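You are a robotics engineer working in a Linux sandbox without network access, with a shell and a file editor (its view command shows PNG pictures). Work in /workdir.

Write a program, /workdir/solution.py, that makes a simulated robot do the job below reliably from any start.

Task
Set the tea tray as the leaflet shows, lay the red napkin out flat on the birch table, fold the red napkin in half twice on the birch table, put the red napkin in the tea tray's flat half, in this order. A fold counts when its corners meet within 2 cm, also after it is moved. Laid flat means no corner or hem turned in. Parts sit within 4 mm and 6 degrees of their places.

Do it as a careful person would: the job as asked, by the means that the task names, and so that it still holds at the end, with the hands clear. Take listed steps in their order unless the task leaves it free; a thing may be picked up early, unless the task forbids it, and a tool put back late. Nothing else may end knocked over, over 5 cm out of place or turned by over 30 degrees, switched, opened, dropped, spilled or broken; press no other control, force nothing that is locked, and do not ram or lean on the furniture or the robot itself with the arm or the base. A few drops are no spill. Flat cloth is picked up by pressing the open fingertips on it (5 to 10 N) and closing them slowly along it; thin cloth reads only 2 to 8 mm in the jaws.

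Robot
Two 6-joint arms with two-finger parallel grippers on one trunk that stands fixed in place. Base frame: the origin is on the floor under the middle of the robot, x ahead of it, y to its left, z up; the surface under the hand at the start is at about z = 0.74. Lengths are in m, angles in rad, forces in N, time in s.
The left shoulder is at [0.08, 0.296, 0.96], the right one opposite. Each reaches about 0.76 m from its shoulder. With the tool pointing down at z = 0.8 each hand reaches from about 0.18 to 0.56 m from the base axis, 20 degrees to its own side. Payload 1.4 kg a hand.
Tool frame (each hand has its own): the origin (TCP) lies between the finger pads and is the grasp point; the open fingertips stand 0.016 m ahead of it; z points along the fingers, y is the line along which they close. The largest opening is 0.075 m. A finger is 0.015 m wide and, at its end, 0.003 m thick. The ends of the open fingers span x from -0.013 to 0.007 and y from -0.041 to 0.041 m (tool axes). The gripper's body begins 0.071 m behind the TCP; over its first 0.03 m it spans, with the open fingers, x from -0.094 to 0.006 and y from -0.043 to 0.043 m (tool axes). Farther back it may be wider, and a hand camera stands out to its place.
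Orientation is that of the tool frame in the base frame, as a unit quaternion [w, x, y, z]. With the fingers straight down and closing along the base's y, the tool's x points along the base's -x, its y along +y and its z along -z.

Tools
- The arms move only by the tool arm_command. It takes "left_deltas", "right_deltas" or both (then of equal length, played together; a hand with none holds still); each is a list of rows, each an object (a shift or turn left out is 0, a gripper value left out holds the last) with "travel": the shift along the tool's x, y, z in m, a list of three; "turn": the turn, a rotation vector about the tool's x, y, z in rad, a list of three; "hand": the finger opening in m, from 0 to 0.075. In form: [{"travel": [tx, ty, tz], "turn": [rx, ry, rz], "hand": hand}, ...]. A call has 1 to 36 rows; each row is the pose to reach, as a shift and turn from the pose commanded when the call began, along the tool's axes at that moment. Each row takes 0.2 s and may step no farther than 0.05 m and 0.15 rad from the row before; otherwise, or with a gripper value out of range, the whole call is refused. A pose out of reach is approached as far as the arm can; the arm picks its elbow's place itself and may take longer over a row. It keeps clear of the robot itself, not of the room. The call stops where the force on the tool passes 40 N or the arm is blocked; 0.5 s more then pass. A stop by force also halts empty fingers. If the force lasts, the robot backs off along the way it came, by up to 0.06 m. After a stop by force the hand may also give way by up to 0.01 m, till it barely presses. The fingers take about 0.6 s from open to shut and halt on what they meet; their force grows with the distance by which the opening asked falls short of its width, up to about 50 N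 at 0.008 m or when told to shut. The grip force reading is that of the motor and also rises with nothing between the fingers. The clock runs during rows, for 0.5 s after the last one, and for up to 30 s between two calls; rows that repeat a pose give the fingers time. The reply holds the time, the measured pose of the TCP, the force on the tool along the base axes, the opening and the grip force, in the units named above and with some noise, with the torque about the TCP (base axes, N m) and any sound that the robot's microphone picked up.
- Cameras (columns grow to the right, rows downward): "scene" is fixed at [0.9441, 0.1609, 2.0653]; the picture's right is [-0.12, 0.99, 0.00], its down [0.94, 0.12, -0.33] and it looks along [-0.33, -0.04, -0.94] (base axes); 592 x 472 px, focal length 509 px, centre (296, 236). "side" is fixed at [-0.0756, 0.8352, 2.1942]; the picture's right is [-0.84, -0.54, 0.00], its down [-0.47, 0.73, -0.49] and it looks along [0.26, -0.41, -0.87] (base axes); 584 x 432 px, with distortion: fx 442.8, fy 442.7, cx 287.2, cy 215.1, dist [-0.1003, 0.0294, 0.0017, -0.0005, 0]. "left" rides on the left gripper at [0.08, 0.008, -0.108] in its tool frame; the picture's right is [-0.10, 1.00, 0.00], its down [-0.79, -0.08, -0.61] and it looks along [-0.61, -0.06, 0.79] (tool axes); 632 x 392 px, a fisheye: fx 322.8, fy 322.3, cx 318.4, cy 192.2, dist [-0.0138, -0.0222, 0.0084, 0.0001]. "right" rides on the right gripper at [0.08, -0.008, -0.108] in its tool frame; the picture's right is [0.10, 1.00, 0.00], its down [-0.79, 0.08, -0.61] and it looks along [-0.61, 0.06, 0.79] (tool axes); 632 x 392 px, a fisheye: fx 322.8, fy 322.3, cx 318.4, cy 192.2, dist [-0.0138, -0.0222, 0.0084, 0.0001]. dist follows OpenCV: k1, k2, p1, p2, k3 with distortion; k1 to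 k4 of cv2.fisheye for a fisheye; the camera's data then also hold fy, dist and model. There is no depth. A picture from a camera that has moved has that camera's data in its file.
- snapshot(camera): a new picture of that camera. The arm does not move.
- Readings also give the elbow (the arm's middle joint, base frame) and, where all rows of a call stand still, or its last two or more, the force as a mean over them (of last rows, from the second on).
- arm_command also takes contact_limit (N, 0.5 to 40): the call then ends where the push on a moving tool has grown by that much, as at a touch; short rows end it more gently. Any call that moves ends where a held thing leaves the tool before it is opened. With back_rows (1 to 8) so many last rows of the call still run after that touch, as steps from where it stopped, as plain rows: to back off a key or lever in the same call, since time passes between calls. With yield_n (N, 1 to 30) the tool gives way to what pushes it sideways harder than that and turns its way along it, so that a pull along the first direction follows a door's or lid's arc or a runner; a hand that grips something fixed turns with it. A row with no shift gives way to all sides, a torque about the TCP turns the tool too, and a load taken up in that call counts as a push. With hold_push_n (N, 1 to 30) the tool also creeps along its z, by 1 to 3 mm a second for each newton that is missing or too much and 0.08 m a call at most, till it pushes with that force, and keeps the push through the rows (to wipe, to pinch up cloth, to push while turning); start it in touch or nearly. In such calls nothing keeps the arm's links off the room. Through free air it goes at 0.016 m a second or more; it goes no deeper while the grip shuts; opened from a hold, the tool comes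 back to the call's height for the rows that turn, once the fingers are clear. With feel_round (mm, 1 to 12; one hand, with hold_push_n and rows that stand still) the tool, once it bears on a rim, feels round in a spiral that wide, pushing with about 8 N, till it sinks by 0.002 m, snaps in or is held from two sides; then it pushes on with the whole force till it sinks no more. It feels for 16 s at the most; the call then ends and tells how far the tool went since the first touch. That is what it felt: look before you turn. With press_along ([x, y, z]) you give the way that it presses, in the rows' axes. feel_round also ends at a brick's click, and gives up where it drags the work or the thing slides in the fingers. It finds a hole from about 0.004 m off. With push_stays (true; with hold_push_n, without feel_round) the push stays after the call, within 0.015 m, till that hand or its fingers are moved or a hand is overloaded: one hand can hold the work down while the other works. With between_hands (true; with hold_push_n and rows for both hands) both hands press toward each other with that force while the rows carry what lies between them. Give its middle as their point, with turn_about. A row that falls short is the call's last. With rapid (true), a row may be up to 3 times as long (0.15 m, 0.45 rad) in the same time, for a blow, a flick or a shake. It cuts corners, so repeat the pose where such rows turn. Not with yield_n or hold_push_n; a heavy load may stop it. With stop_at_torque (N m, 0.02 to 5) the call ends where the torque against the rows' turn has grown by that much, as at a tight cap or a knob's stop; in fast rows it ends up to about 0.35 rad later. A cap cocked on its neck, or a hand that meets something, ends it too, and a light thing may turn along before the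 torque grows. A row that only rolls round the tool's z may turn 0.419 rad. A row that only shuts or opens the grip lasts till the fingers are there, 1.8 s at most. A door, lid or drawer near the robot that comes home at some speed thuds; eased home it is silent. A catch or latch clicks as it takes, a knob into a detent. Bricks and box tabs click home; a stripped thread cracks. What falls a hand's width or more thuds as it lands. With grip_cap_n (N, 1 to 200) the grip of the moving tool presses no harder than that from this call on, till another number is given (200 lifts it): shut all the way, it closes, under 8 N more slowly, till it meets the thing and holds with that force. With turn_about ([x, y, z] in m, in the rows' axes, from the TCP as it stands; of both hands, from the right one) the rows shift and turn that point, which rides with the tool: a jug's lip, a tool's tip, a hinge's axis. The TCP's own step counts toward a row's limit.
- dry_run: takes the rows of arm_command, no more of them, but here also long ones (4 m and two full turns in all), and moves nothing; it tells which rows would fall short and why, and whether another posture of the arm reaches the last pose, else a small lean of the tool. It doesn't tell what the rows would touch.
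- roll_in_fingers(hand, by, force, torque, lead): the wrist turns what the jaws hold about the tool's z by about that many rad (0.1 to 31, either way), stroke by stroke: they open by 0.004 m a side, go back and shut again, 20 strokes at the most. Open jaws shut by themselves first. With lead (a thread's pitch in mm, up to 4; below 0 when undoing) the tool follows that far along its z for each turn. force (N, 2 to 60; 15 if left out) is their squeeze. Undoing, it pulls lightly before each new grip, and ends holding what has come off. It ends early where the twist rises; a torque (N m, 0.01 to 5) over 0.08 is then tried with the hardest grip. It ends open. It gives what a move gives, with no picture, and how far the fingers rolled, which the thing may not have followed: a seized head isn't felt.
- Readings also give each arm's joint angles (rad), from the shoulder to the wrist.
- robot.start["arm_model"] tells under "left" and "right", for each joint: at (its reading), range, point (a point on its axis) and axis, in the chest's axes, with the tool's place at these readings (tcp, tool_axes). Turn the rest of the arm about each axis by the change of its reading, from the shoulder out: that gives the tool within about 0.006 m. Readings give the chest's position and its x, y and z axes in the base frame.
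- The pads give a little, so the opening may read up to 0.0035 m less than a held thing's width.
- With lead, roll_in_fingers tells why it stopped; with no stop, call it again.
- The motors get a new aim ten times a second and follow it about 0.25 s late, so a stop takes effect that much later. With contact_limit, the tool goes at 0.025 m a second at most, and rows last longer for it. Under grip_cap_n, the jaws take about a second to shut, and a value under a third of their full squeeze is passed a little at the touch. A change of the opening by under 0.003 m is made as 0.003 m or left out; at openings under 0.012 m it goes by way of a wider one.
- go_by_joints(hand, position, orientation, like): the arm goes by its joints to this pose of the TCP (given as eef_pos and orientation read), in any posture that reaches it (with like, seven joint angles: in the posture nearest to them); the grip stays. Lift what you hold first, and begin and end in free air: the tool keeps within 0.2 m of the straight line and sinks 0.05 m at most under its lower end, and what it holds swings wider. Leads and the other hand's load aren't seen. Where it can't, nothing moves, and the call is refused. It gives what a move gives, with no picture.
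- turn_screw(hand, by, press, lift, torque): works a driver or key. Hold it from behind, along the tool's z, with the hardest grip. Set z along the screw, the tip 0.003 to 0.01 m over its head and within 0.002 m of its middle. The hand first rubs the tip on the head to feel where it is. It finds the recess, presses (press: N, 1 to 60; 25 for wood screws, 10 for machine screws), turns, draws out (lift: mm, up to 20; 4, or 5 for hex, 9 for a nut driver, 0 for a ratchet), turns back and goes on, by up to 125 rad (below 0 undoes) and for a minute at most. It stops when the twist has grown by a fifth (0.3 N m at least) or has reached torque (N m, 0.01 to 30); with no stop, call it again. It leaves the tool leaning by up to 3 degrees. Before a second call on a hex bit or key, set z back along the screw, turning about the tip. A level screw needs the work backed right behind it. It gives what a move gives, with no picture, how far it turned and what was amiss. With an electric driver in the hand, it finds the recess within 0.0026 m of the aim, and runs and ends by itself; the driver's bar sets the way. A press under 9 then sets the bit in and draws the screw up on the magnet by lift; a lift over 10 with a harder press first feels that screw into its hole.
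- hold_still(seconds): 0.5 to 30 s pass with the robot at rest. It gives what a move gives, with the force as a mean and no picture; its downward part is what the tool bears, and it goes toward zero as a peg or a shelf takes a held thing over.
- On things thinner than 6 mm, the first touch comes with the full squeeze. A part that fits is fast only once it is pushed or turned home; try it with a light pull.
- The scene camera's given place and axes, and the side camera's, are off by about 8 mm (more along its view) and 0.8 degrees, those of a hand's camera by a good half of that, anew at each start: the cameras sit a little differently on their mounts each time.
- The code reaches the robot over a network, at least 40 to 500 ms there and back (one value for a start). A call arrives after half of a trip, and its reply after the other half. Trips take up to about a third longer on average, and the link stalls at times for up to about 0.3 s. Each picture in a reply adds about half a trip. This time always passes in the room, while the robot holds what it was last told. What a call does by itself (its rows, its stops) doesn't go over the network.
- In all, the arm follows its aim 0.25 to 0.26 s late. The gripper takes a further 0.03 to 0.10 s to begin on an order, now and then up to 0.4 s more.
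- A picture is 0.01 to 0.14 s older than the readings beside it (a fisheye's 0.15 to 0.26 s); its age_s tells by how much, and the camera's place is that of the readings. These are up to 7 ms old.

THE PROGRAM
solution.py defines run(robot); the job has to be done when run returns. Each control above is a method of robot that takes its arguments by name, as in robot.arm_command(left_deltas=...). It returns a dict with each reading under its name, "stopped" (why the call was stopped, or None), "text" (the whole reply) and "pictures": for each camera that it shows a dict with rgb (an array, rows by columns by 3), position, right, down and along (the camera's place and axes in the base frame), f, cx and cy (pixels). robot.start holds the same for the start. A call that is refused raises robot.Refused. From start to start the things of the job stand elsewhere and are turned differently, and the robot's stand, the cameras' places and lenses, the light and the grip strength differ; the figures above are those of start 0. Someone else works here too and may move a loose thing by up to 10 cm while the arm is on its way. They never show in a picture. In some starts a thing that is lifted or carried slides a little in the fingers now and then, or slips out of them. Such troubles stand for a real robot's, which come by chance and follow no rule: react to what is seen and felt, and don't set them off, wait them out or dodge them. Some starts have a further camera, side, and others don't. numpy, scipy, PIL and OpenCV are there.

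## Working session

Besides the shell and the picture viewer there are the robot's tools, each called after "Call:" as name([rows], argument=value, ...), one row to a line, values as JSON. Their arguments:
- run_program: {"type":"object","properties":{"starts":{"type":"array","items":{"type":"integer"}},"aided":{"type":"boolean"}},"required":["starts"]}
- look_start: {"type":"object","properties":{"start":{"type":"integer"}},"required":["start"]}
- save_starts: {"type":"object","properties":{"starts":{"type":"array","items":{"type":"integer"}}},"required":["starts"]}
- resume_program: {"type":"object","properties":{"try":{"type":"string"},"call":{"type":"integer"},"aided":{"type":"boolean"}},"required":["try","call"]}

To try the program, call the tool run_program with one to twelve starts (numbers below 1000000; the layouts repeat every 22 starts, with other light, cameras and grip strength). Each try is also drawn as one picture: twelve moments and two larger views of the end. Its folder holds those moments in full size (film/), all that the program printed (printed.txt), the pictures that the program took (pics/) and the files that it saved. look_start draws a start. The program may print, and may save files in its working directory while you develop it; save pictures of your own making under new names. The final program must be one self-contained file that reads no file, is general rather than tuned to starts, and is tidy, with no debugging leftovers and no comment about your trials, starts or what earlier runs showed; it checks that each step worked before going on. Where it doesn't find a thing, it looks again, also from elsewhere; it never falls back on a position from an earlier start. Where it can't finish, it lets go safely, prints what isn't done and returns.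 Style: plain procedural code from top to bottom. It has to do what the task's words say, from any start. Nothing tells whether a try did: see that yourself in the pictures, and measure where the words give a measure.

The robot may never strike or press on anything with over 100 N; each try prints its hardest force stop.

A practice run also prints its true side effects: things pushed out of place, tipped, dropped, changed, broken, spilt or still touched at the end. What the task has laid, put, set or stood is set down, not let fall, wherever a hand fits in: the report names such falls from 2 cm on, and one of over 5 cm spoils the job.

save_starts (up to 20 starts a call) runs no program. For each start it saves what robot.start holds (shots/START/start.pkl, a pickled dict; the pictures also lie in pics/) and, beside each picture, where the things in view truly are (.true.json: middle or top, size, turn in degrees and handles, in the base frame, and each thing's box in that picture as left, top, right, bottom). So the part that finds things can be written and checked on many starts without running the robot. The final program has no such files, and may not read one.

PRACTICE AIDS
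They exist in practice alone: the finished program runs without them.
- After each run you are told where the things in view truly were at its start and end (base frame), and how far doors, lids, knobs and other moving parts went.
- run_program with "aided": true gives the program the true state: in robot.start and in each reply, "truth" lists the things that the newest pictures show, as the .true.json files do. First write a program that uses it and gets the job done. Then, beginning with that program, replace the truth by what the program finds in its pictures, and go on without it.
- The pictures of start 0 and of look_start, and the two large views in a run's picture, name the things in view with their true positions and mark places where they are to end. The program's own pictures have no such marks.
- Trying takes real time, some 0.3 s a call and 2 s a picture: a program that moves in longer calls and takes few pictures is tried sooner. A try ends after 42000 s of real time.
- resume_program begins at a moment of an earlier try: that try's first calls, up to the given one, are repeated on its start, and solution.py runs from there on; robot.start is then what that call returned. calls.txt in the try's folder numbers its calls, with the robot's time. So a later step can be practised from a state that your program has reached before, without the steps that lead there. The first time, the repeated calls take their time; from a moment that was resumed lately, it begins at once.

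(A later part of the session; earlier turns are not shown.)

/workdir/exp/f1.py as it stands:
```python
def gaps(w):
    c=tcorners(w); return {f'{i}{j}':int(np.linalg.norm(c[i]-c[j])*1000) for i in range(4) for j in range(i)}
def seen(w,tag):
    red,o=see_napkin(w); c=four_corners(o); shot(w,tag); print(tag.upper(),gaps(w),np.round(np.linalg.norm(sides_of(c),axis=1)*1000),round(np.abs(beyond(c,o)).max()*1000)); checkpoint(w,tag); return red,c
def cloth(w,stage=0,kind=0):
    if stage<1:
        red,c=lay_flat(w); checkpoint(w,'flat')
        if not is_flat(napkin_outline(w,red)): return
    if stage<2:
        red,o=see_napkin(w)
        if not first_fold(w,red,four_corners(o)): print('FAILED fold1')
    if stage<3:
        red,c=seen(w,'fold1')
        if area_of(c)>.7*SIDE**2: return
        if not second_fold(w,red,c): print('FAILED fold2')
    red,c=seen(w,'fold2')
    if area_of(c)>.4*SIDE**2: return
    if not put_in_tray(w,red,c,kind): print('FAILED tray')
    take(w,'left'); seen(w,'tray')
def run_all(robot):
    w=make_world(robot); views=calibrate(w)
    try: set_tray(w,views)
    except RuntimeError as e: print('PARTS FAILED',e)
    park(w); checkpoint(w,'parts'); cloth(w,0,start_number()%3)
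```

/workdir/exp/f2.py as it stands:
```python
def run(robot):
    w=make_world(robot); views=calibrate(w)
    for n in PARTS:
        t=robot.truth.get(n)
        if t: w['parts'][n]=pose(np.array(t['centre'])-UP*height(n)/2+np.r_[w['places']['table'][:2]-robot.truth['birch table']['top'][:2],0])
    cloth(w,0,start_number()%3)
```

View /workdir/v/a.png

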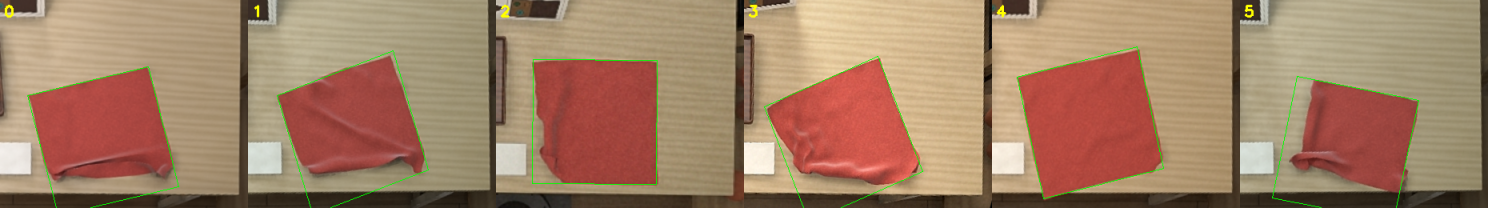

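```bash
cd /workdir && ls && wc -l src/*.py exp/f1.py exp/f2.py src_dev.py
```

```text
ba.py
ba2.py
ba3.py
ba4.py
ba5.py
build.py
cams.pkl
corr.pkl
cs.py
dv.py
exp
fing.py
ims.pkl
kin.py
lib.py
lib_old.py
o1.txt
o2.txt
old_d_parts.py
old_e_cloth.py
pics
ps.py
runs
shots
solution.py
src
src_bak5
src_bak6
src_dev.py
start0
t1.py
t10.py
t11.py
t12.py
t13.py
t14.py
t15.py
t16.py
t17.py
t18.py
t19.py
t2.py
t20.py
t21.py
t22.py
t23.py
t24.py
t25.py
t26.py
t27.py
t28.py
t29.py
t3.py
t30.py
t31.py
t32.py
t33.py
t34.py
t35.py
t36.py
t37.py
t38.py
t39.py
t4.py
t5.py
t6.py
t7.py
t8.py
t9.py
tl.py
v
vis.py
   281 src/a_base.py
   272 src/b_vision.py
   246 src/c_room.py
   587 src/d_parts.py
   115 src/e_cloth.py
   291 src/f_hands.py
   204 src/g_lay.py
   123 src/h_fold.py
    24 exp/f1.py
     6 exp/f2.py
    51 src_dev.py
  2200 total
```

```bash
cd /workdir && cat src/a_base.py
```

```text
"""Set the tea tray, lay the napkin flat, fold it twice and put it in the tray.

Poses are 4 x 4 matrices in the base frame; lengths are in metres and angles in radians.
The dict `w` holds all that the program knows about the robot and the room.
"""
import cv2
import numpy as np
from scipy.optimize import least_squares
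from scipy.spatial.distance import cdist
from scipy.spatial.transform import Rotation

HANDS = ("left", "right")
JOINTS = [0, 1, 3, 4, 5, 6]            # the readings list a seventh joint, which is rigid
TABLE_Z = 0.74
OPEN = 0.075
TIP = 0.016                            # the fingertips stand this far ahead of the TCP
UP = np.array([0.0, 0.0, 1.0])
DEG = np.pi / 180


# ---------------------------------------------------------------- geometry

def unit(v):
    v = np.asarray(v, float)
    return v / np.maximum(np.linalg.norm(v, axis=-1, keepdims=True), 1e-12)


def rot(v):
    """Rotation matrix of a rotation vector."""
    x, y, z = v
    angle = np.sqrt(x * x + y * y + z * z) + 1e-12
    k = np.array([[0, -z, y], [z, 0, -x], [-y, x, 0]]) / angle
    return np.eye(3) + np.sin(angle) * k + (1 - np.cos(angle)) * k @ k


def rotvec(matrix):
    return Rotation.from_matrix(matrix).as_rotvec()


def pose(position=(0, 0, 0), turn=np.eye(3)):
    matrix = np.eye(4)
    matrix[:3, :3], matrix[:3, 3] = turn, position
    return matrix


def small_motion(x):
    return pose(x[:3], rot(x[3:6]))


def on_table(place):
    """Pose of a thing that lies on the table at (x, y, yaw)."""
    return pose((place[0], place[1], TABLE_Z), rot((0, 0, place[2])))


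def inverse(matrix):
    return pose(-matrix[:3, :3].T @ matrix[:3, 3], matrix[:3, :3].T)


def apply(matrix, points):
    return np.asarray(points, float) @ matrix[:3, :3].T + matrix[:3, 3]


def shifted(matrix, by):
    return pose(matrix[:3, 3] + by, matrix[:3, :3])


def tool(azimuth, lean):
    """Tool axes: level fingers that point down, leaned by `lean` toward `azimuth`."""
    return rot((0, 0, azimuth)) @ rot((0, -lean, 0)) @ np.diag([-1.0, 1.0, -1.0])


def between(a, b, share):
    turn = rot(share * rotvec(b[:3, :3] @ a[:3, :3].T))
    return pose(a[:3, 3] + share * (b[:3, 3] - a[:3, 3]), turn @ a[:3, :3])


def apart(a, b):
    """Distance and angle between two poses."""
    return np.linalg.norm(a[:3, 3] - b[:3, 3]), np.linalg.norm(rotvec(a[:3, :3] @ b[:3, :3].T))


# ---------------------------------------------------------------- the arms' kinematics

def forward(arm, q):
    """Tool pose and the joints' places for joint angles q."""
    turn, shift, places = np.eye(3), np.zeros(3), []
    for point, axis, angle in zip(arm["points"], arm["axes"], q - arm["at"]):
        places.append(turn @ point + shift)
        step = rot(turn @ axis * angle)
        turn, shift = step @ turn, step @ (shift - places[-1]) + places[-1]
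    return pose(shift, turn) @ arm["tool"], np.array(places)


def make_arm(start, hand):
    """Link lengths and joint directions, from the model that the robot gives of itself."""
    model, chest = start["arm_model"][hand], np.array(start["chest position"])
    arm = {"points": np.array(model["point"])[JOINTS] + chest, "axes": unit(np.array(model["axis"])[JOINTS]),
           "at": np.array(model["at"])[JOINTS], "range": np.array(model["range"])[JOINTS],
           "tool": pose(model["tcp"] + chest, Rotation.from_matrix(np.transpose(model["tool_axes"])).as_matrix())}
    square = np.array([0, 0, np.pi / 2, 0, np.pi / 2, 0])
    tip, places = forward(arm, square)
    axes = [rotvec(forward(arm, square + step)[0][:3, :3] @ tip[:3, :3].T) for step in np.eye(6)]
    wrist = np.array([places[4, 0], places[0, 1], places[5, 2]])
    fore = places[3] - places[2]
    arm.update(base=places[0], shoulder=places[1] - places[0], upper=places[2, 2] - places[1, 2],
               fore=np.hypot(fore[0], fore[2]), crank=np.arctan2(fore[2], fore[0]), link=wrist[0] - places[3, 0],
               wrist=apply(inverse(tip), wrist), signs=np.sign([axes[0][2], axes[4][2], axes[5][0]]))
    return arm


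def solve_joints(arm, target):
    """Joint angles for a tool pose, or for each of many. Out of reach, the elbow's bend comes out below zero."""
    wrist = np.moveaxis(target[..., :3, :3] @ arm["wrist"] + target[..., :3, 3] - arm["base"], -1, 0)
    swing = np.arctan2(wrist[1], wrist[0])
    x, y, z = np.moveaxis(target[..., :3, 1:3], (-2, -1), (0, 1))
    x, y = np.cos(swing) * x + np.sin(swing) * y, np.cos(swing) * y - np.sin(swing) * x
    pitch, yaw = np.arctan2(-z[1], x[1]), np.arcsin(np.clip(y[1], -1, 1))
    roll = np.arctan2(np.sin(pitch) * x[0] + np.cos(pitch) * z[0],
                      np.cos(yaw) * y[0] - np.sin(yaw) * (np.cos(pitch) * x[0] - np.sin(pitch) * z[0]))
    out = np.hypot(wrist[0], wrist[1]) - arm["shoulder"][0] - arm["link"] * np.cos(pitch)
    high = wrist[2] - arm["shoulder"][2] + arm["link"] * np.sin(pitch)
    cosine = (out ** 2 + high ** 2 - arm["upper"] ** 2 - arm["fore"] ** 2) / (2 * arm["upper"] * arm["fore"])
    bend = np.arccos(np.clip(cosine, -1, 1))
    lift = np.arctan2(out, high) - np.arctan2(arm["fore"] * np.sin(bend), arm["upper"] + arm["fore"] * np.cos(bend))
    elbow = bend + arm["crank"]
    return np.stack([arm["signs"][0] * swing, lift, elbow - np.maximum(cosine - 1, 0), pitch - lift - elbow + np.pi / 2,
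                     np.pi / 2 + arm["signs"][1] * yaw, arm["signs"][2] * roll], -1)


# Per arm: joint offsets (6), sag of the three lifting joints (3), the base's seat (6), the camera's seat (6).
ARM_SIGMA = np.r_[[0.05] * 6, [0.04] * 3, [0.006] * 3, [0.012] * 3, 0.0035, 0.0035, 0.006, [0.006] * 3]


def base_seat(arm, errors):
    return pose(arm["base"]) @ small_motion(errors[9:15]) @ pose(-arm["base"])


def correction(arm, errors, q):
    """The motion that takes the tool from where it is read to where it is."""
    read, places = forward(arm, q)
    levers = np.linalg.norm(apply(read, (-0.04, 0, -0.15))[:2] - places[1:4, :2], axis=1) - (0.3, 0.3, 0.06)
    offsets = errors[:6] + np.r_[0, errors[6:9] * levers * 3, 0, 0]
    return base_seat(arm, errors) @ forward(arm, q + offsets)[0] @ inverse(read)


def best_correction(w, hand, q):
    """The same, with what the hand's last picture added."""
    return w["local"][hand] @ correction(w["arms"][hand], w["errors"][hand], q)


def as_read(w, hand, target):
    """The pose that the arm will read when its tool truly is at `target`."""
    read = target
    for _ in range(3):
        read = inverse(best_correction(w, hand, solve_joints(w["arms"][hand], read))) @ target
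    return read


def joint_room(w, hand, target):
    """How far the arm is from being stretched out and its joints from their ends (below 0: out of reach)."""
    arm, errors = w["arms"][hand], w["errors"][hand]
    q = solve_joints(arm, inverse(base_seat(arm, errors)) @ target)
    bend = q[..., 2] - arm["crank"] - max(errors[2], 0)
    ends = np.minimum(q - errors[:6] - arm["range"][:, 0], arm["range"][:, 1] - q + errors[:6]).min(-1)
    return np.minimum(ends, 0.98 - np.cos(np.maximum(bend, 0)) + np.minimum(bend, 0))


def joints_now(w, hand):
    return np.array(w["reading"][hand + "_joint angles"])[JOINTS]


def read_pose(w, hand):
    s, x, y, z = w["reading"][hand + "_orientation"]
    return pose(w["reading"][hand + "_eef_pos"], Rotation.from_quat([x, y, z, s]).as_matrix())


def hand_pose(w, hand):
    return best_correction(w, hand, joints_now(w, hand)) @ read_pose(w, hand)


def opening(w, hand):
    return w["reading"][hand + "_width"]


# ---------------------------------------------------------------- moving

def play(w, paths, grips=None, **options):
    """Run rows of tool poses, one list per hand; `grips` holds an opening, or one per row. True if all ran."""
    count = max(len(path) for path in paths.values())
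    for first in range(0, count, 36):
        rows = {}
        for hand, path in paths.items():
            rows[hand + "_deltas"] = []
            origin = inverse(w["commanded"][hand])
            for index in range(first, min(first + 36, count)):
                w["commanded"][hand] = as_read(w, hand, path[min(index, len(path) - 1)])
                step = origin @ w["commanded"][hand]
                row = {"travel": step[:3, 3].tolist(), "turn": rotvec(step[:3, :3]).tolist()}
                if grips and hand in grips:
                    row["hand"] = float(np.clip(np.broadcast_to(grips[hand], count)[index], 0, OPEN))
                rows[hand + "_deltas"].append(row)
        w["reading"] = w["robot"].arm_command(**rows, **options)
        cut_short = bool(w["reading"]["stopped"]) or "out of reach" in w["reading"]["text"]
        if cut_short or "hold_push_n" in options:
            for hand in paths:
                w["commanded"][hand] = read_pose(w, hand)
        if cut_short:
            return False
    return True


def aim(w, hand):
    """Where the tool has been told to be."""
    commanded = w["commanded"][hand]
    return best_correction(w, hand, solve_joints(w["arms"][hand], commanded)) @ commanded


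def rows_along(routes, speed):
    """Rows that lead each hand through its list of poses, in step, with a soft start and end."""
    legs = [max(max(apart(a, b)[0] / speed, apart(a, b)[1] / min(0.6, 5 * speed)) for a, b in pairs) + 1e-6
            for pairs in zip(*[zip(route, route[1:]) for route in routes.values()])]
    marks = np.r_[0, np.cumsum(legs)]
    count = int(np.ceil(marks[-1] / 0.2))
    pace = np.r_[0.5, np.ones(count - 1), 0.5] if count > 1 else np.ones(1)
    steps = np.interp(np.cumsum(pace) / pace.sum() * marks[-1], marks, np.arange(len(marks)))
    legs = np.minimum(steps.astype(int), len(legs) - 1)
    return {hand: [between(route[leg], route[leg + 1], step - leg) for step, leg in zip(steps, legs)]
            for hand, route in routes.items()}


def move_hands(w, routes, speed=0.2, grips=None, rest=0, **options):
    """Move one or both hands through their lists of poses."""
    paths = rows_along({hand: [aim(w, hand)] + list(route) for hand, route in routes.items()}, speed)
    return play(w, {hand: path + path[-1:] * rest for hand, path in paths.items()}, grips, **options)


def move(w, hand, *route, speed=0.2, grip=None, rest=0, **options):
    return move_hands(w, {hand: route}, speed, None if grip is None else {hand: grip}, rest, **options)


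def come_to_rest(w):
    """Wait till the soft joints have stopped creeping."""
    for _ in range(5):
        before = [read_pose(w, hand) for hand in HANDS]
        w["reading"] = w["robot"].hold_still(seconds=0.5)
        if max(apart(a, read_pose(w, hand))[0] for a, hand in zip(before, HANDS)) < 0.0003:
            break


def sink_to(w, hand, target, **options):
    """Go down to a pose and rest there. Friction leaves the joints off their aim, by the same amount after each
    such descent, so from here on the reading is taken for the aim."""
    done = move(w, hand, target, speed=0.04, **options)
    come_to_rest(w)
    w["commanded"][hand] = read_pose(w, hand)
    print("    sunk", np.round((hand_pose(w, hand)[:3, 3] - target[:3, 3]) * 1000, 1))  #DBG
    return done


def come_down(w, hand, target, grip=None):
    """Reach a pose in free air from above, with every joint coming from the same side as the last time."""
    aside = 0.008 * unit(np.cross(UP, target[:3, 3] - w["arms"][hand]["base"]))
    move(w, hand, shifted(target, 0.012 * UP + aside), shifted(target, 0.012 * UP), speed=0.06, grip=grip)
    return sink_to(w, hand, target)


def set_grip(w, hand, width, rows=2, **options):
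    return play(w, {hand: [aim(w, hand)] * rows}, {hand: width}, **options)


def make_world(robot):
    w = {"robot": robot, "reading": robot.start, "arms": {hand: make_arm(robot.start, hand) for hand in HANDS},
         "errors": {hand: np.zeros(len(ARM_SIGMA)) for hand in HANDS},
         "local": {hand: np.eye(4) for hand in HANDS}, "parts": {}, "set": [], "held": {},
         "chance": np.random.default_rng(0),
         "fixed": [name for name in robot.start["pictures"] if name not in HANDS]}
    w["errors"].update({name: np.zeros(6) for name in w["fixed"]})
    w["commanded"] = {hand: read_pose(w, hand) for hand in HANDS}
    w["mounts"] = {hand: inverse(read_pose(w, hand)) @ stated_pose(robot.start["pictures"][hand]) for hand in HANDS}
    return w
```

```bash
cd /workdir && cat src/e_cloth.py src/f_hands.py
```

```text
# ---------------------------------------------------------------- seeing the napkin

CELL = 0.002                               # of the map on which the napkin is drawn, and between points of its outline
SIDE = 0.31                                # of the napkin


def map_axes(w):
    table = w["places"]["table"]
    return table[0] + np.arange(-0.48, 0.3, CELL), table[1] + np.arange(-0.68, 0.4, CELL)


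def red_map(w, view, level=0.002):
    """A map of the table from a picture: 1 where it shows the napkin, -1 where something else, 0 where nothing."""
    tint = top_view(view, tints(w, view), *map_axes(w), level)
    shows = top_view(view, view["free"], *map_axes(w), level) > 0.99
    return shows * np.where((tint[..., 0] > 0.27) & (tint[..., 1] > -0.08), 1, -1).astype(np.float32)


def smoothed(ring_of_points, reach):
    weights = np.hanning(2 * reach + 3)[1:-1]
    return sum(np.roll(ring_of_points, by - reach, 0) * weight for by, weight in enumerate(weights / weights.sum()))


def napkin_outline(w, red):
    """Evenly spaced points round the largest red patch of a map, anticlockwise."""
    patches = cv2.morphologyEx(np.uint8(red > 0), cv2.MORPH_OPEN, np.ones((2, 2), np.uint8), anchor=(0, 0))
    patches = np.roll(patches, (1, 1), (0, 1))
    cells = max(cv2.findContours(patches, cv2.RETR_EXTERNAL, cv2.CHAIN_APPROX_NONE)[0], key=cv2.contourArea)[:, 0]
    xs, ys = map_axes(w)
    points = smoothed(np.c_[xs[cells[:, 1]], ys[cells[:, 0]]], 2)
    along = np.r_[0, np.cumsum(np.linalg.norm(np.diff(points, axis=0), axis=1))]
    return np.transpose([np.interp(np.arange(0, along[-1], CELL), along, values) for values in points.T])


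def cross(a, b):
    return a[..., 0] * b[..., 1] - a[..., 1] * b[..., 0]


def bearing(v):
    return np.arctan2(v[..., 1], v[..., 0])


def toward(angle):
    return np.stack([np.cos(angle), np.sin(angle)], -1)


def wrapped(angle, period=2 * np.pi):
    return (angle + period / 2) % period - period / 2


def area_of(outline):
    return cross(outline, np.roll(outline, -1, 0)).sum() / 2


def corner_marks(outline):
    """How much each point of an outline looks like a corner of the napkin (0 to 1), and the way inward from it."""
    marks = 1
    for reach, angle, leeway in ((7, 100, 30), (14, 95, 28), (24, 92, 30)):
        ahead, behind = (unit(np.roll(outline, by, 0) - outline) for by in (-reach, reach))
        inside = (bearing(behind) - bearing(ahead)) % (2 * np.pi)
        marks = marks / (1 + ((inside / DEG - angle) / leeway) ** 2)
    return marks, bearing(ahead) + inside / 2


def likely_corners(outline):
    """The indices of an outline's most corner-like points."""
    marks = corner_marks(outline)[0]
    return np.flatnonzero((marks >= np.max([np.roll(marks, by) for by in range(-12, 13)], 0)) & (marks > 0.02))


def likely_hems(outline):
    """Pairs of likely corners with a whole hem between them, anticlockwise, as (mark, first, second); the best first."""
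    marks, hems = corner_marks(outline)[0], []
    for first in likely_corners(outline):
        for second in likely_corners(outline):
            hem = np.roll(outline, -first, 0)[:(second - first) % len(outline) + 1]
            length, span = len(hem) * CELL, np.linalg.norm(hem[-1] - hem[0])
            if 0.55 * SIDE < length < 1.15 * SIDE:
                notches = np.maximum(-wrapped(np.diff(bearing(np.diff(hem[::8], axis=0)))), 0).sum()
                doubt = ((length - 0.97 * SIDE) / 0.08) ** 2 + ((length - span) / 0.1) ** 2 + (notches / 0.7) ** 2
                hems.append((np.sqrt(marks[first] * marks[second]) / (1 + doubt), first, second))
    return sorted(hems, reverse=True)


def turned(points, angle):
    return np.asarray(points) @ rot(angle * UP)[:2, :2].T


def sides_of(corners):
    return np.roll(corners, -1, 0) - corners


def beyond(corners, points):
    """How far points lie outside a polygon whose corners run anticlockwise (below 0: inside)."""
    return cross(points[:, None] - corners, unit(sides_of(corners))).max(1)


def four_corners(outline):
    """The corners of the four straight sides that fit an outline best, anticlockwise."""
    corners = cv2.boxPoints(cv2.minAreaRect(np.float32(outline))).astype(float)
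    corners = corners[::int(np.sign(area_of(corners)))]

    def misfit(x):
        return np.r_[beyond(x.reshape(4, 2), outline), 0.1 * (x - corners.ravel())]

    return least_squares(misfit, corners.ravel(), loss="cauchy", f_scale=0.002).x.reshape(4, 2)


def see_napkin(w):
    """The map of the napkin and its outline, seen with the hands out of the way."""
    park(w)
    red = red_map(w, take(w, w["fixed"][0]))
    return red, napkin_outline(w, red)


# ---------------------------------------------------------------- planning moves with cloth

PINCH = 0.055                              # the opening from which a pleat is taken up


def fingertips(spot, azimuth, lean, level=0.0):
    """The tool's pose when its fingertips are `level` over a spot of the table."""
    axes = tool(azimuth, lean)
    return pose((spot[0], spot[1], TABLE_Z + level) - axes @ (np.clip(0.04 * lean, -0.006, 0.007), 0, TIP), axes)


TURNS, LEANS = (values.ravel() * DEG for values in np.meshgrid(np.arange(0, 360, 15), np.r_[-30:41:10, 48]))
SLIDING = 2 * np.maximum(np.abs(LEANS) - 12 * DEG, 0) ** 2       # the fault of fingers that slide as they press
BODY_POINTS = np.vstack([HAND_POINTS[HAND_POINTS[:, 2] < -0.02], box_corners((-0.08, -0.005), (-0.035, 0.035), (-0.2,))])
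# Balls (x, y, z, radius) that hold a hand and its camera.
HAND_BALLS = np.vstack([(-0.003, 0, 0.002, 0.016), (-0.012, 0, -0.025, 0.025), (-0.028, 0, -0.052, 0.033),
                        np.c_[box_corners((-0.022, -0.066), (-0.018, 0.018), (-0.095,)), [0.032] * 4],
                        (-0.044, 0, -0.13, 0.045), (0.025, 0, -0.12, 0.015), (0.05, 0, -0.12, 0.015), (0.088, 0, -0.118, 0.025)])


def arm_balls(w, hand, frames):
    """Balls that hold an arm from its elbow on, for each of many tool poses: their middles and radii."""
    arm = w["arms"][hand]
    swing, lift, elbow, bend = solve_joints(arm, frames).T[:4, :, None]
    out, pitch = np.c_[toward(arm["signs"][0] * swing[:, 0]), 0 * swing], bend + lift + elbow - np.pi / 2
    wrist = at_each(frames, arm["wrist"][None])[:, 0]
    knuckle = wrist - arm["link"] * (np.cos(pitch) * out - np.sin(pitch) * UP)
    elbow = (arm["base"] + arm["shoulder"][0] * out + arm["shoulder"][2] * UP
             + arm["upper"] * (np.sin(lift) * out + np.cos(lift) * UP))
    links = np.concatenate([np.linspace(elbow, knuckle, 6, axis=1), np.linspace(wrist, knuckle, 2, False, axis=1)], 1)
    return np.concatenate([links, at_each(frames, HAND_BALLS[:, :3])], 1), np.r_[[0.048] * 8, HAND_BALLS[:, 3]]


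def apart_marks(w, frames):
    """Marks for how far the arms keep apart, with each of the left one's tool poses and each of the right one's."""
    (left, radii), (right, _) = (arm_balls(w, hand, np.array(frames[hand])) for hand in HANDS)
    gaps = cdist(left.reshape(-1, 3), right.reshape(-1, 3)).reshape(len(left), len(radii), len(right), len(radii))
    return ((gaps - radii).min(3) - radii[:, None]).min(1) / 0.025 - 0.7


def pose_marks(w, hand, frames):
    """Marks for tool poses: 1 where the arm is well within its range and clear of things, below 0 where it isn't."""
    points = at_each(frames, BODY_POINTS)
    x, y, z = np.moveaxis(apply(inverse(on_table(w["places"]["table"])), points), -1, 0)
    leaflet, bench = np.max([-x, -0.18 - y, z - 0.28], 0).min(-1), np.maximum(y + TABLE[1] + 0.08, z - 0.2).min(-1)
    gaps = np.min([clearance(w, points), plate_clearance(points), leaflet, bench], 0)
    return np.minimum(np.minimum(joint_room(w, hand, frames) / 0.12, gaps / 0.012), 1)


TIP_POSES = np.array([fingertips((0, 0), turn + np.pi / 2, lean, -TABLE_Z) for turn, lean in zip(TURNS, LEANS)])


def tool_choices(w, hand, spot, closing=0.0, level=0.0, roll=(0, 0, 0), which=slice(None)):
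    """Poses with the fingertips on a spot, for each lean and each turn from a closing direction; and their marks."""
    frames = pose(np.r_[spot, TABLE_Z + level], rot(roll) @ rot(closing * UP)) @ TIP_POSES[which]
    return frames, pose_marks(w, hand, frames) - 0.3 * LEANS[which] ** 2


def stances(w, spots, closings, faults, level=0.0, roll=(0, 0, 0)):
    """The likeliest of each hand's tool choices, given their faults: indices, poses, and a mark for each pair.

    A hand with no spot stays where it is.
    """
    indices, frames, marks = {}, {}, {}
    for hand in HANDS:
        indices[hand], frames[hand], marks[hand] = np.zeros(1, int), aim(w, hand)[None], np.ones(1)
        if hand in spots:
            which = np.flatnonzero(faults[hand] < 1)
            poses, worth = tool_choices(w, hand, spots[hand], closings[hand], level, roll, which)
            best = np.argsort(faults[hand][which] - worth)[:max(1, min(40, np.sum(worth > 0)))]
            indices[hand], frames[hand], marks[hand] = which[best], poses[best], worth[best]
    return indices, frames, np.minimum(np.minimum.outer(marks["left"], marks["right"]), apart_marks(w, frames))


def reaching(w, hand, target):
    """A pose in the air, with the fingers pointed farther outward if the arm needs that."""
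    tip = apply(target, UP * TIP)
    axis = unit(np.cross(tip - w["arms"][hand]["base"], UP))
    pitches = np.arange(0, 80, 5) * DEG
    poses = np.tile(pose(-tip) @ target, (len(pitches), 1, 1))
    poses[:, :3] = Rotation.from_rotvec(pitches[:, None] * axis).as_matrix() @ poses[:, :3]
    poses[:, :3, 3] += tip
    return poses[(pose_marks(w, hand, poses) - 0.5 * pitches).argmax()]


def routes_of(w, starts, ends, turn, trail, steps):
    """Poses that take the hands from `starts` to `ends`, turning round each other by `turn`.

    A step is the share of the way, a shift along `trail` and a rise.
    """
    first, last = (np.mean([frame[:3, 3] for frame in frames.values()], 0) for frames in (starts, ends))
    return {hand: [starts[hand]] + [reaching(
        w, hand, pose(first + share * (last - first) + np.r_[ahead * trail, up], rot(share * turn * UP))
        @ between(pose(-first) @ starts[hand], inverse(pose(last, rot(turn * UP))) @ ends[hand], share))
        for share, ahead, up in steps] for hand in starts}


def route_mark(w, routes):
    """A mark for moving one or both hands through their lists of poses."""
    count = max(map(len, routes.values()))
    apart_mark = np.diag(apart_marks(w, {hand: routes.get(hand, [aim(w, hand)] * count) for hand in HANDS})).min()
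    return min(apart_mark, *(pose_marks(w, hand, np.array(route)).min() for hand, route in routes.items()))


def plan_carry(w, spots, closings, choices, strictness, level=0.008):
    """The best way to take cloth at `spots` (one per hand) and bring it to one of `choices`.

    A choice is its worth, the hands' spots and closing directions at the end, the cloth's turn, the direction in
    which it trails, the angle by which the fingers then point that way, and the steps of the route.
    `strictness` weighs keeping to the closing directions, not twisting the cloth, and pinching with upright fingers.
    Returns a mark and the routes.
    """
    askew = strictness[0] * wrapped(TURNS, np.pi) ** 2 + strictness[2] * SLIDING
    twisted = strictness[1] * wrapped(TURNS - TURNS[:, None]) ** 2 + 0.05 * (LEANS - LEANS[:, None]) ** 2
    taken, firsts, taking = stances(w, spots, closings, {hand: askew for hand in spots})
    pairs = np.argwhere(taking > 0)
    best = (-np.inf, None)
    for worth, ends, directions, turn, trail, tip_over, steps in sorted(choices, key=lambda choice: -choice[0]):
        if not len(pairs) or worth + taking.max() <= best[0]:
            break
        faults = {hand: (hand in spots) * (askew[:, None] + twisted)[taken[hand]] for hand in HANDS}
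        laid, lasts, laying = stances(w, ends, directions, {hand: faults[hand].min(0) for hand in ends}, level,
                                      tip_over * np.cross(np.r_[trail, 0], UP))
        left, right = (faults[hand][:, laid[hand]][pairs[:, side]] for side, hand in enumerate(HANDS))
        worths = worth - (left[:, :, None] + right[:, None]) / 2
        hopes = worths + np.minimum(taking[taking > 0][:, None, None], np.where(laying > 0, laying, -np.inf))
        for _ in range(3):
            pair, *last = where = np.unravel_index(hopes.argmax(), hopes.shape)
            if hopes[where] <= best[0]:
                break
            routes = routes_of(w, *({hand: frames[hand][picks[HANDS.index(hand)]] for hand in spots}
                                    for frames, picks in ((firsts, pairs[pair]), (lasts, last))), turn, trail, steps)
            mark = route_mark(w, routes)
            if mark > 0 and min(hopes[where], worths[where] + mark) > best[0]:
                best = (min(hopes[where], worths[where] + mark), routes)
            alike = [abs(wrapped(TURNS[taken[hand][pairs[:, side]]] - TURNS[taken[hand][pairs[pair, side]]])) < 0.8
                     for side, hand in enumerate(HANDS)]
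            hopes[alike[0] & alike[1]] = -np.inf
    return best


def go_high(w, targets, width, level=TRAVEL_Z):
    """Take hands to their poses by the high route: together, or one by one where they might meet. True if they are there."""
    for way in ((1, 0, 0), (0, 1, 0.5), (1, 1, 1), None):
        routes = {hand: high_route(w, hand, target, level) for hand, target in targets.items()}
        turns = [list(routes)]
        if len(routes) > 1:
            marks = np.minimum(apart_marks(w, {hand: [aim(w, hand)] + routes[hand] for hand in HANDS}), 2)
            orders = [np.diag(marks), np.r_[marks[:, 0], marks[-1]], np.r_[marks[0], marks[:, -1]]]
            turns = [turns, [["left"], ["right"]], [["right"], ["left"]]][np.argmax([order.mean() for order in orders])]
        if all([move_hands(w, {hand: routes[hand] for hand in turn}, grips={hand: width for hand in turn}, rest=1)
                for turn in turns]):
            return True
        for hand in targets if way else ():
            outward = np.multiply(way, (1, np.sign(w["arms"][hand]["base"][1]), 1))
            move(w, hand, shifted(aim(w, hand), 0.04 * outward), speed=0.08)
    return False


# ---------------------------------------------------------------- handling cloth

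def settle(w, hands=HANDS):
    come_to_rest(w)
    w["commanded"].update({hand: read_pose(w, hand) for hand in hands})


def press(w, hand, widths, force, slide=(0, 0)):
    """Press the fingertips on the table, and keep them so while they go through these openings and slide."""
    here = aim(w, hand)
    shares = np.r_[np.zeros(7), np.linspace(0, 1, len(widths))]
    return play(w, {hand: [shifted(here, np.r_[slide, 0] * share) for share in shares]},
                {hand: np.r_[[widths[0]] * 7, widths]}, hold_push_n=force, press_along=(-here[2, :3]).tolist(), grip_cap_n=200)


def has_cloth(w, hand):
    return 0.0009 < opening(w, hand) < 0.02


def cloth_shift(w, hand, red, spot):
    """How far the cloth round a spot lies from where a map has it, as a hand sees it; also how well that fits."""
    xs, ys = map_axes(w)
    row, column = int((spot[0] - xs[0]) / CELL), int((spot[1] - ys[0]) / CELL)
    seen = np.pad(red_map(w, look(w, hand)), 100)[row + 60:row + 141, column + 60:column + 141]
    known = np.pad(red, 100)[row + 35:row + 166, column + 35:column + 166]
    fits = cv2.matchTemplate(known, seen, cv2.TM_CCORR) / max(1, np.abs(seen).sum())
    shifts = -grid((25 * CELL, CELL), (25 * CELL, CELL))
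    best = np.argmax(fits.ravel() - np.linalg.norm(shifts, axis=1))
    return shifts[best], fits.ravel()[best]


def hover(w, targets, red, width):
    """Bring the fingertips over their poses on the cloth. Returns the poses as corrected by a look, or None if the
    cloth isn't as the map has it."""
    if not go_high(w, {hand: shifted(target, 0.06 * UP) for hand, target in targets.items()}, width):
        return None
    come_to_rest(w)
    seen = {hand: cloth_shift(w, hand, red, apply(target, UP * TIP)) for hand, target in targets.items()}
    print("  cloth shift", {hand: (np.round(shift * 1000), round(float(fits), 2)) for hand, (shift, fits) in seen.items()})  #DBG
    if min(fits for _, fits in seen.values()) < 0.7:
        return None
    targets = {hand: shifted(target, np.r_[seen[hand][0], 0]) for hand, target in targets.items()}
    arrived = move_hands(w, {hand: [shifted(target, 0.025 * UP)] for hand, target in targets.items()}, speed=0.04)
    settle(w, targets)
    return targets if arrived else None


def pinch(w, hand, target, force, slide):
    """Take up a pleat of cloth, from just over it. True if there is some between the fingers."""
    if not move(w, hand, shifted(target, 0.006 * UP), speed=0.04):
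        return False
    press(w, hand, np.linspace(PINCH, 0, 7), force, slide)
    if opening(w, hand) > 0.006:
        set_grip(w, hand, 0)
    print("  pinch", hand, opening(w, hand), np.round((hand_pose(w, hand) - target)[:3, 3] * 1000, 1))  #DBG
    return has_cloth(w, hand)


def withdraw(w, hands, width=0.02):
    """Open the fingers a little and draw them back from the cloth."""
    play(w, {hand: [aim(w, hand)] * 2 for hand in hands}, {hand: max(width, opening(w, hand)) for hand in hands})
    routes = {}
    for hand in hands:
        ways = unit(np.linspace(-aim(w, hand)[:3, 2], UP + (0.4, 0, 0), 6))
        frames = near_poses(aim(w, hand), 0.05 * ways)
        routes[hand] = [frames[np.argmax(np.minimum(pose_marks(w, hand, frames), 0.5) - 0.02 * np.arange(6))]]
    move_hands(w, routes, speed=0.06)
    settle(w, hands)


def open_on_table(w, hand, outward=(0, 0)):
    """Let a pleat go by opening the fingers while they press on it, which spreads it out again."""
    press(w, hand, np.linspace(0, PINCH, 5), 4, outward)


def take_cloth(w, red, routes, forces, slide=(0, 0)):
    """Pinch the cloth where the routes begin. True if each hand holds it; else it is left lying."""
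    targets = hover(w, {hand: route[0] for hand, route in routes.items()}, red, PINCH)
    if targets is None:
        return False
    order = sorted(targets, key=lambda hand: -targets[hand][2, 2])      # leaning fingers drag the cloth, so they go first
    for index, hand in enumerate(order):
        if not pinch(w, hand, targets[hand], forces[hand], slide):
            for other in order[:index + 1]:
                open_on_table(w, other)
            withdraw(w, order)
            return False
    settle(w, order)
    return True


def span(w, where):
    return np.subtract(*(apply(where(w, hand), UP * TIP) for hand in HANDS))


def pull_taut(w, routes, lag):
    """Part the hands till the cloth holds them back by `lag`; returns the routes, kept that far apart."""
    settle(w)
    for _ in range(7):
        step = 0.007 * unit(span(w, aim))
        move_hands(w, {hand: [shifted(aim(w, hand), side * step)] for hand, side in zip(HANDS, (1, -1))}, 0.05, rest=3)
        if np.linalg.norm(span(w, aim)) - np.linalg.norm(span(w, hand_pose)) > lag or not holding(w, HANDS):
            break
    planned = np.subtract(*(apply(routes[hand][-1], UP * TIP) for hand in HANDS))
    step = (unit(planned) * np.linalg.norm(span(w, aim)) - planned) / 2
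    print("  taut", _, np.round(np.linalg.norm([span(w, aim), span(w, hand_pose), planned], axis=1) * 1000))  #DBG
    return {hand: [shifted(frame, side * step) for frame in routes[hand]] for hand, side in zip(HANDS, (1, -1))}


def holding(w, hands):
    return all(has_cloth(w, hand) for hand in hands)


def carry(w, routes, speed, lag=0):
    """Follow routes with the cloth, pulling it taut at their highest step. True if it was held all the way.

    If it slips from one hand, the other still lays it down.
    """
    top = 1 + max(range(len(routes["left" if "left" in routes else "right"])),
                  key=lambda index: round(min(apply(route[index], UP * TIP)[2] for route in routes.values()), 2) + index * 1e-4)
    done = move_hands(w, {hand: route[1:top] for hand, route in routes.items()}, speed, rest=2)
    routes = {hand: route[top:] for hand, route in routes.items()}
    if lag and holding(w, routes):
        routes = pull_taut(w, routes, lag)
    shot(w, "hang", list(routes))  #DBG
    for _ in range(3):
        if move_hands(w, routes, 0.8 * speed, rest=2):
            return done and holding(w, routes)
        done, routes = False, {hand: route[-1:] for hand, route in routes.items()}
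    return False
```

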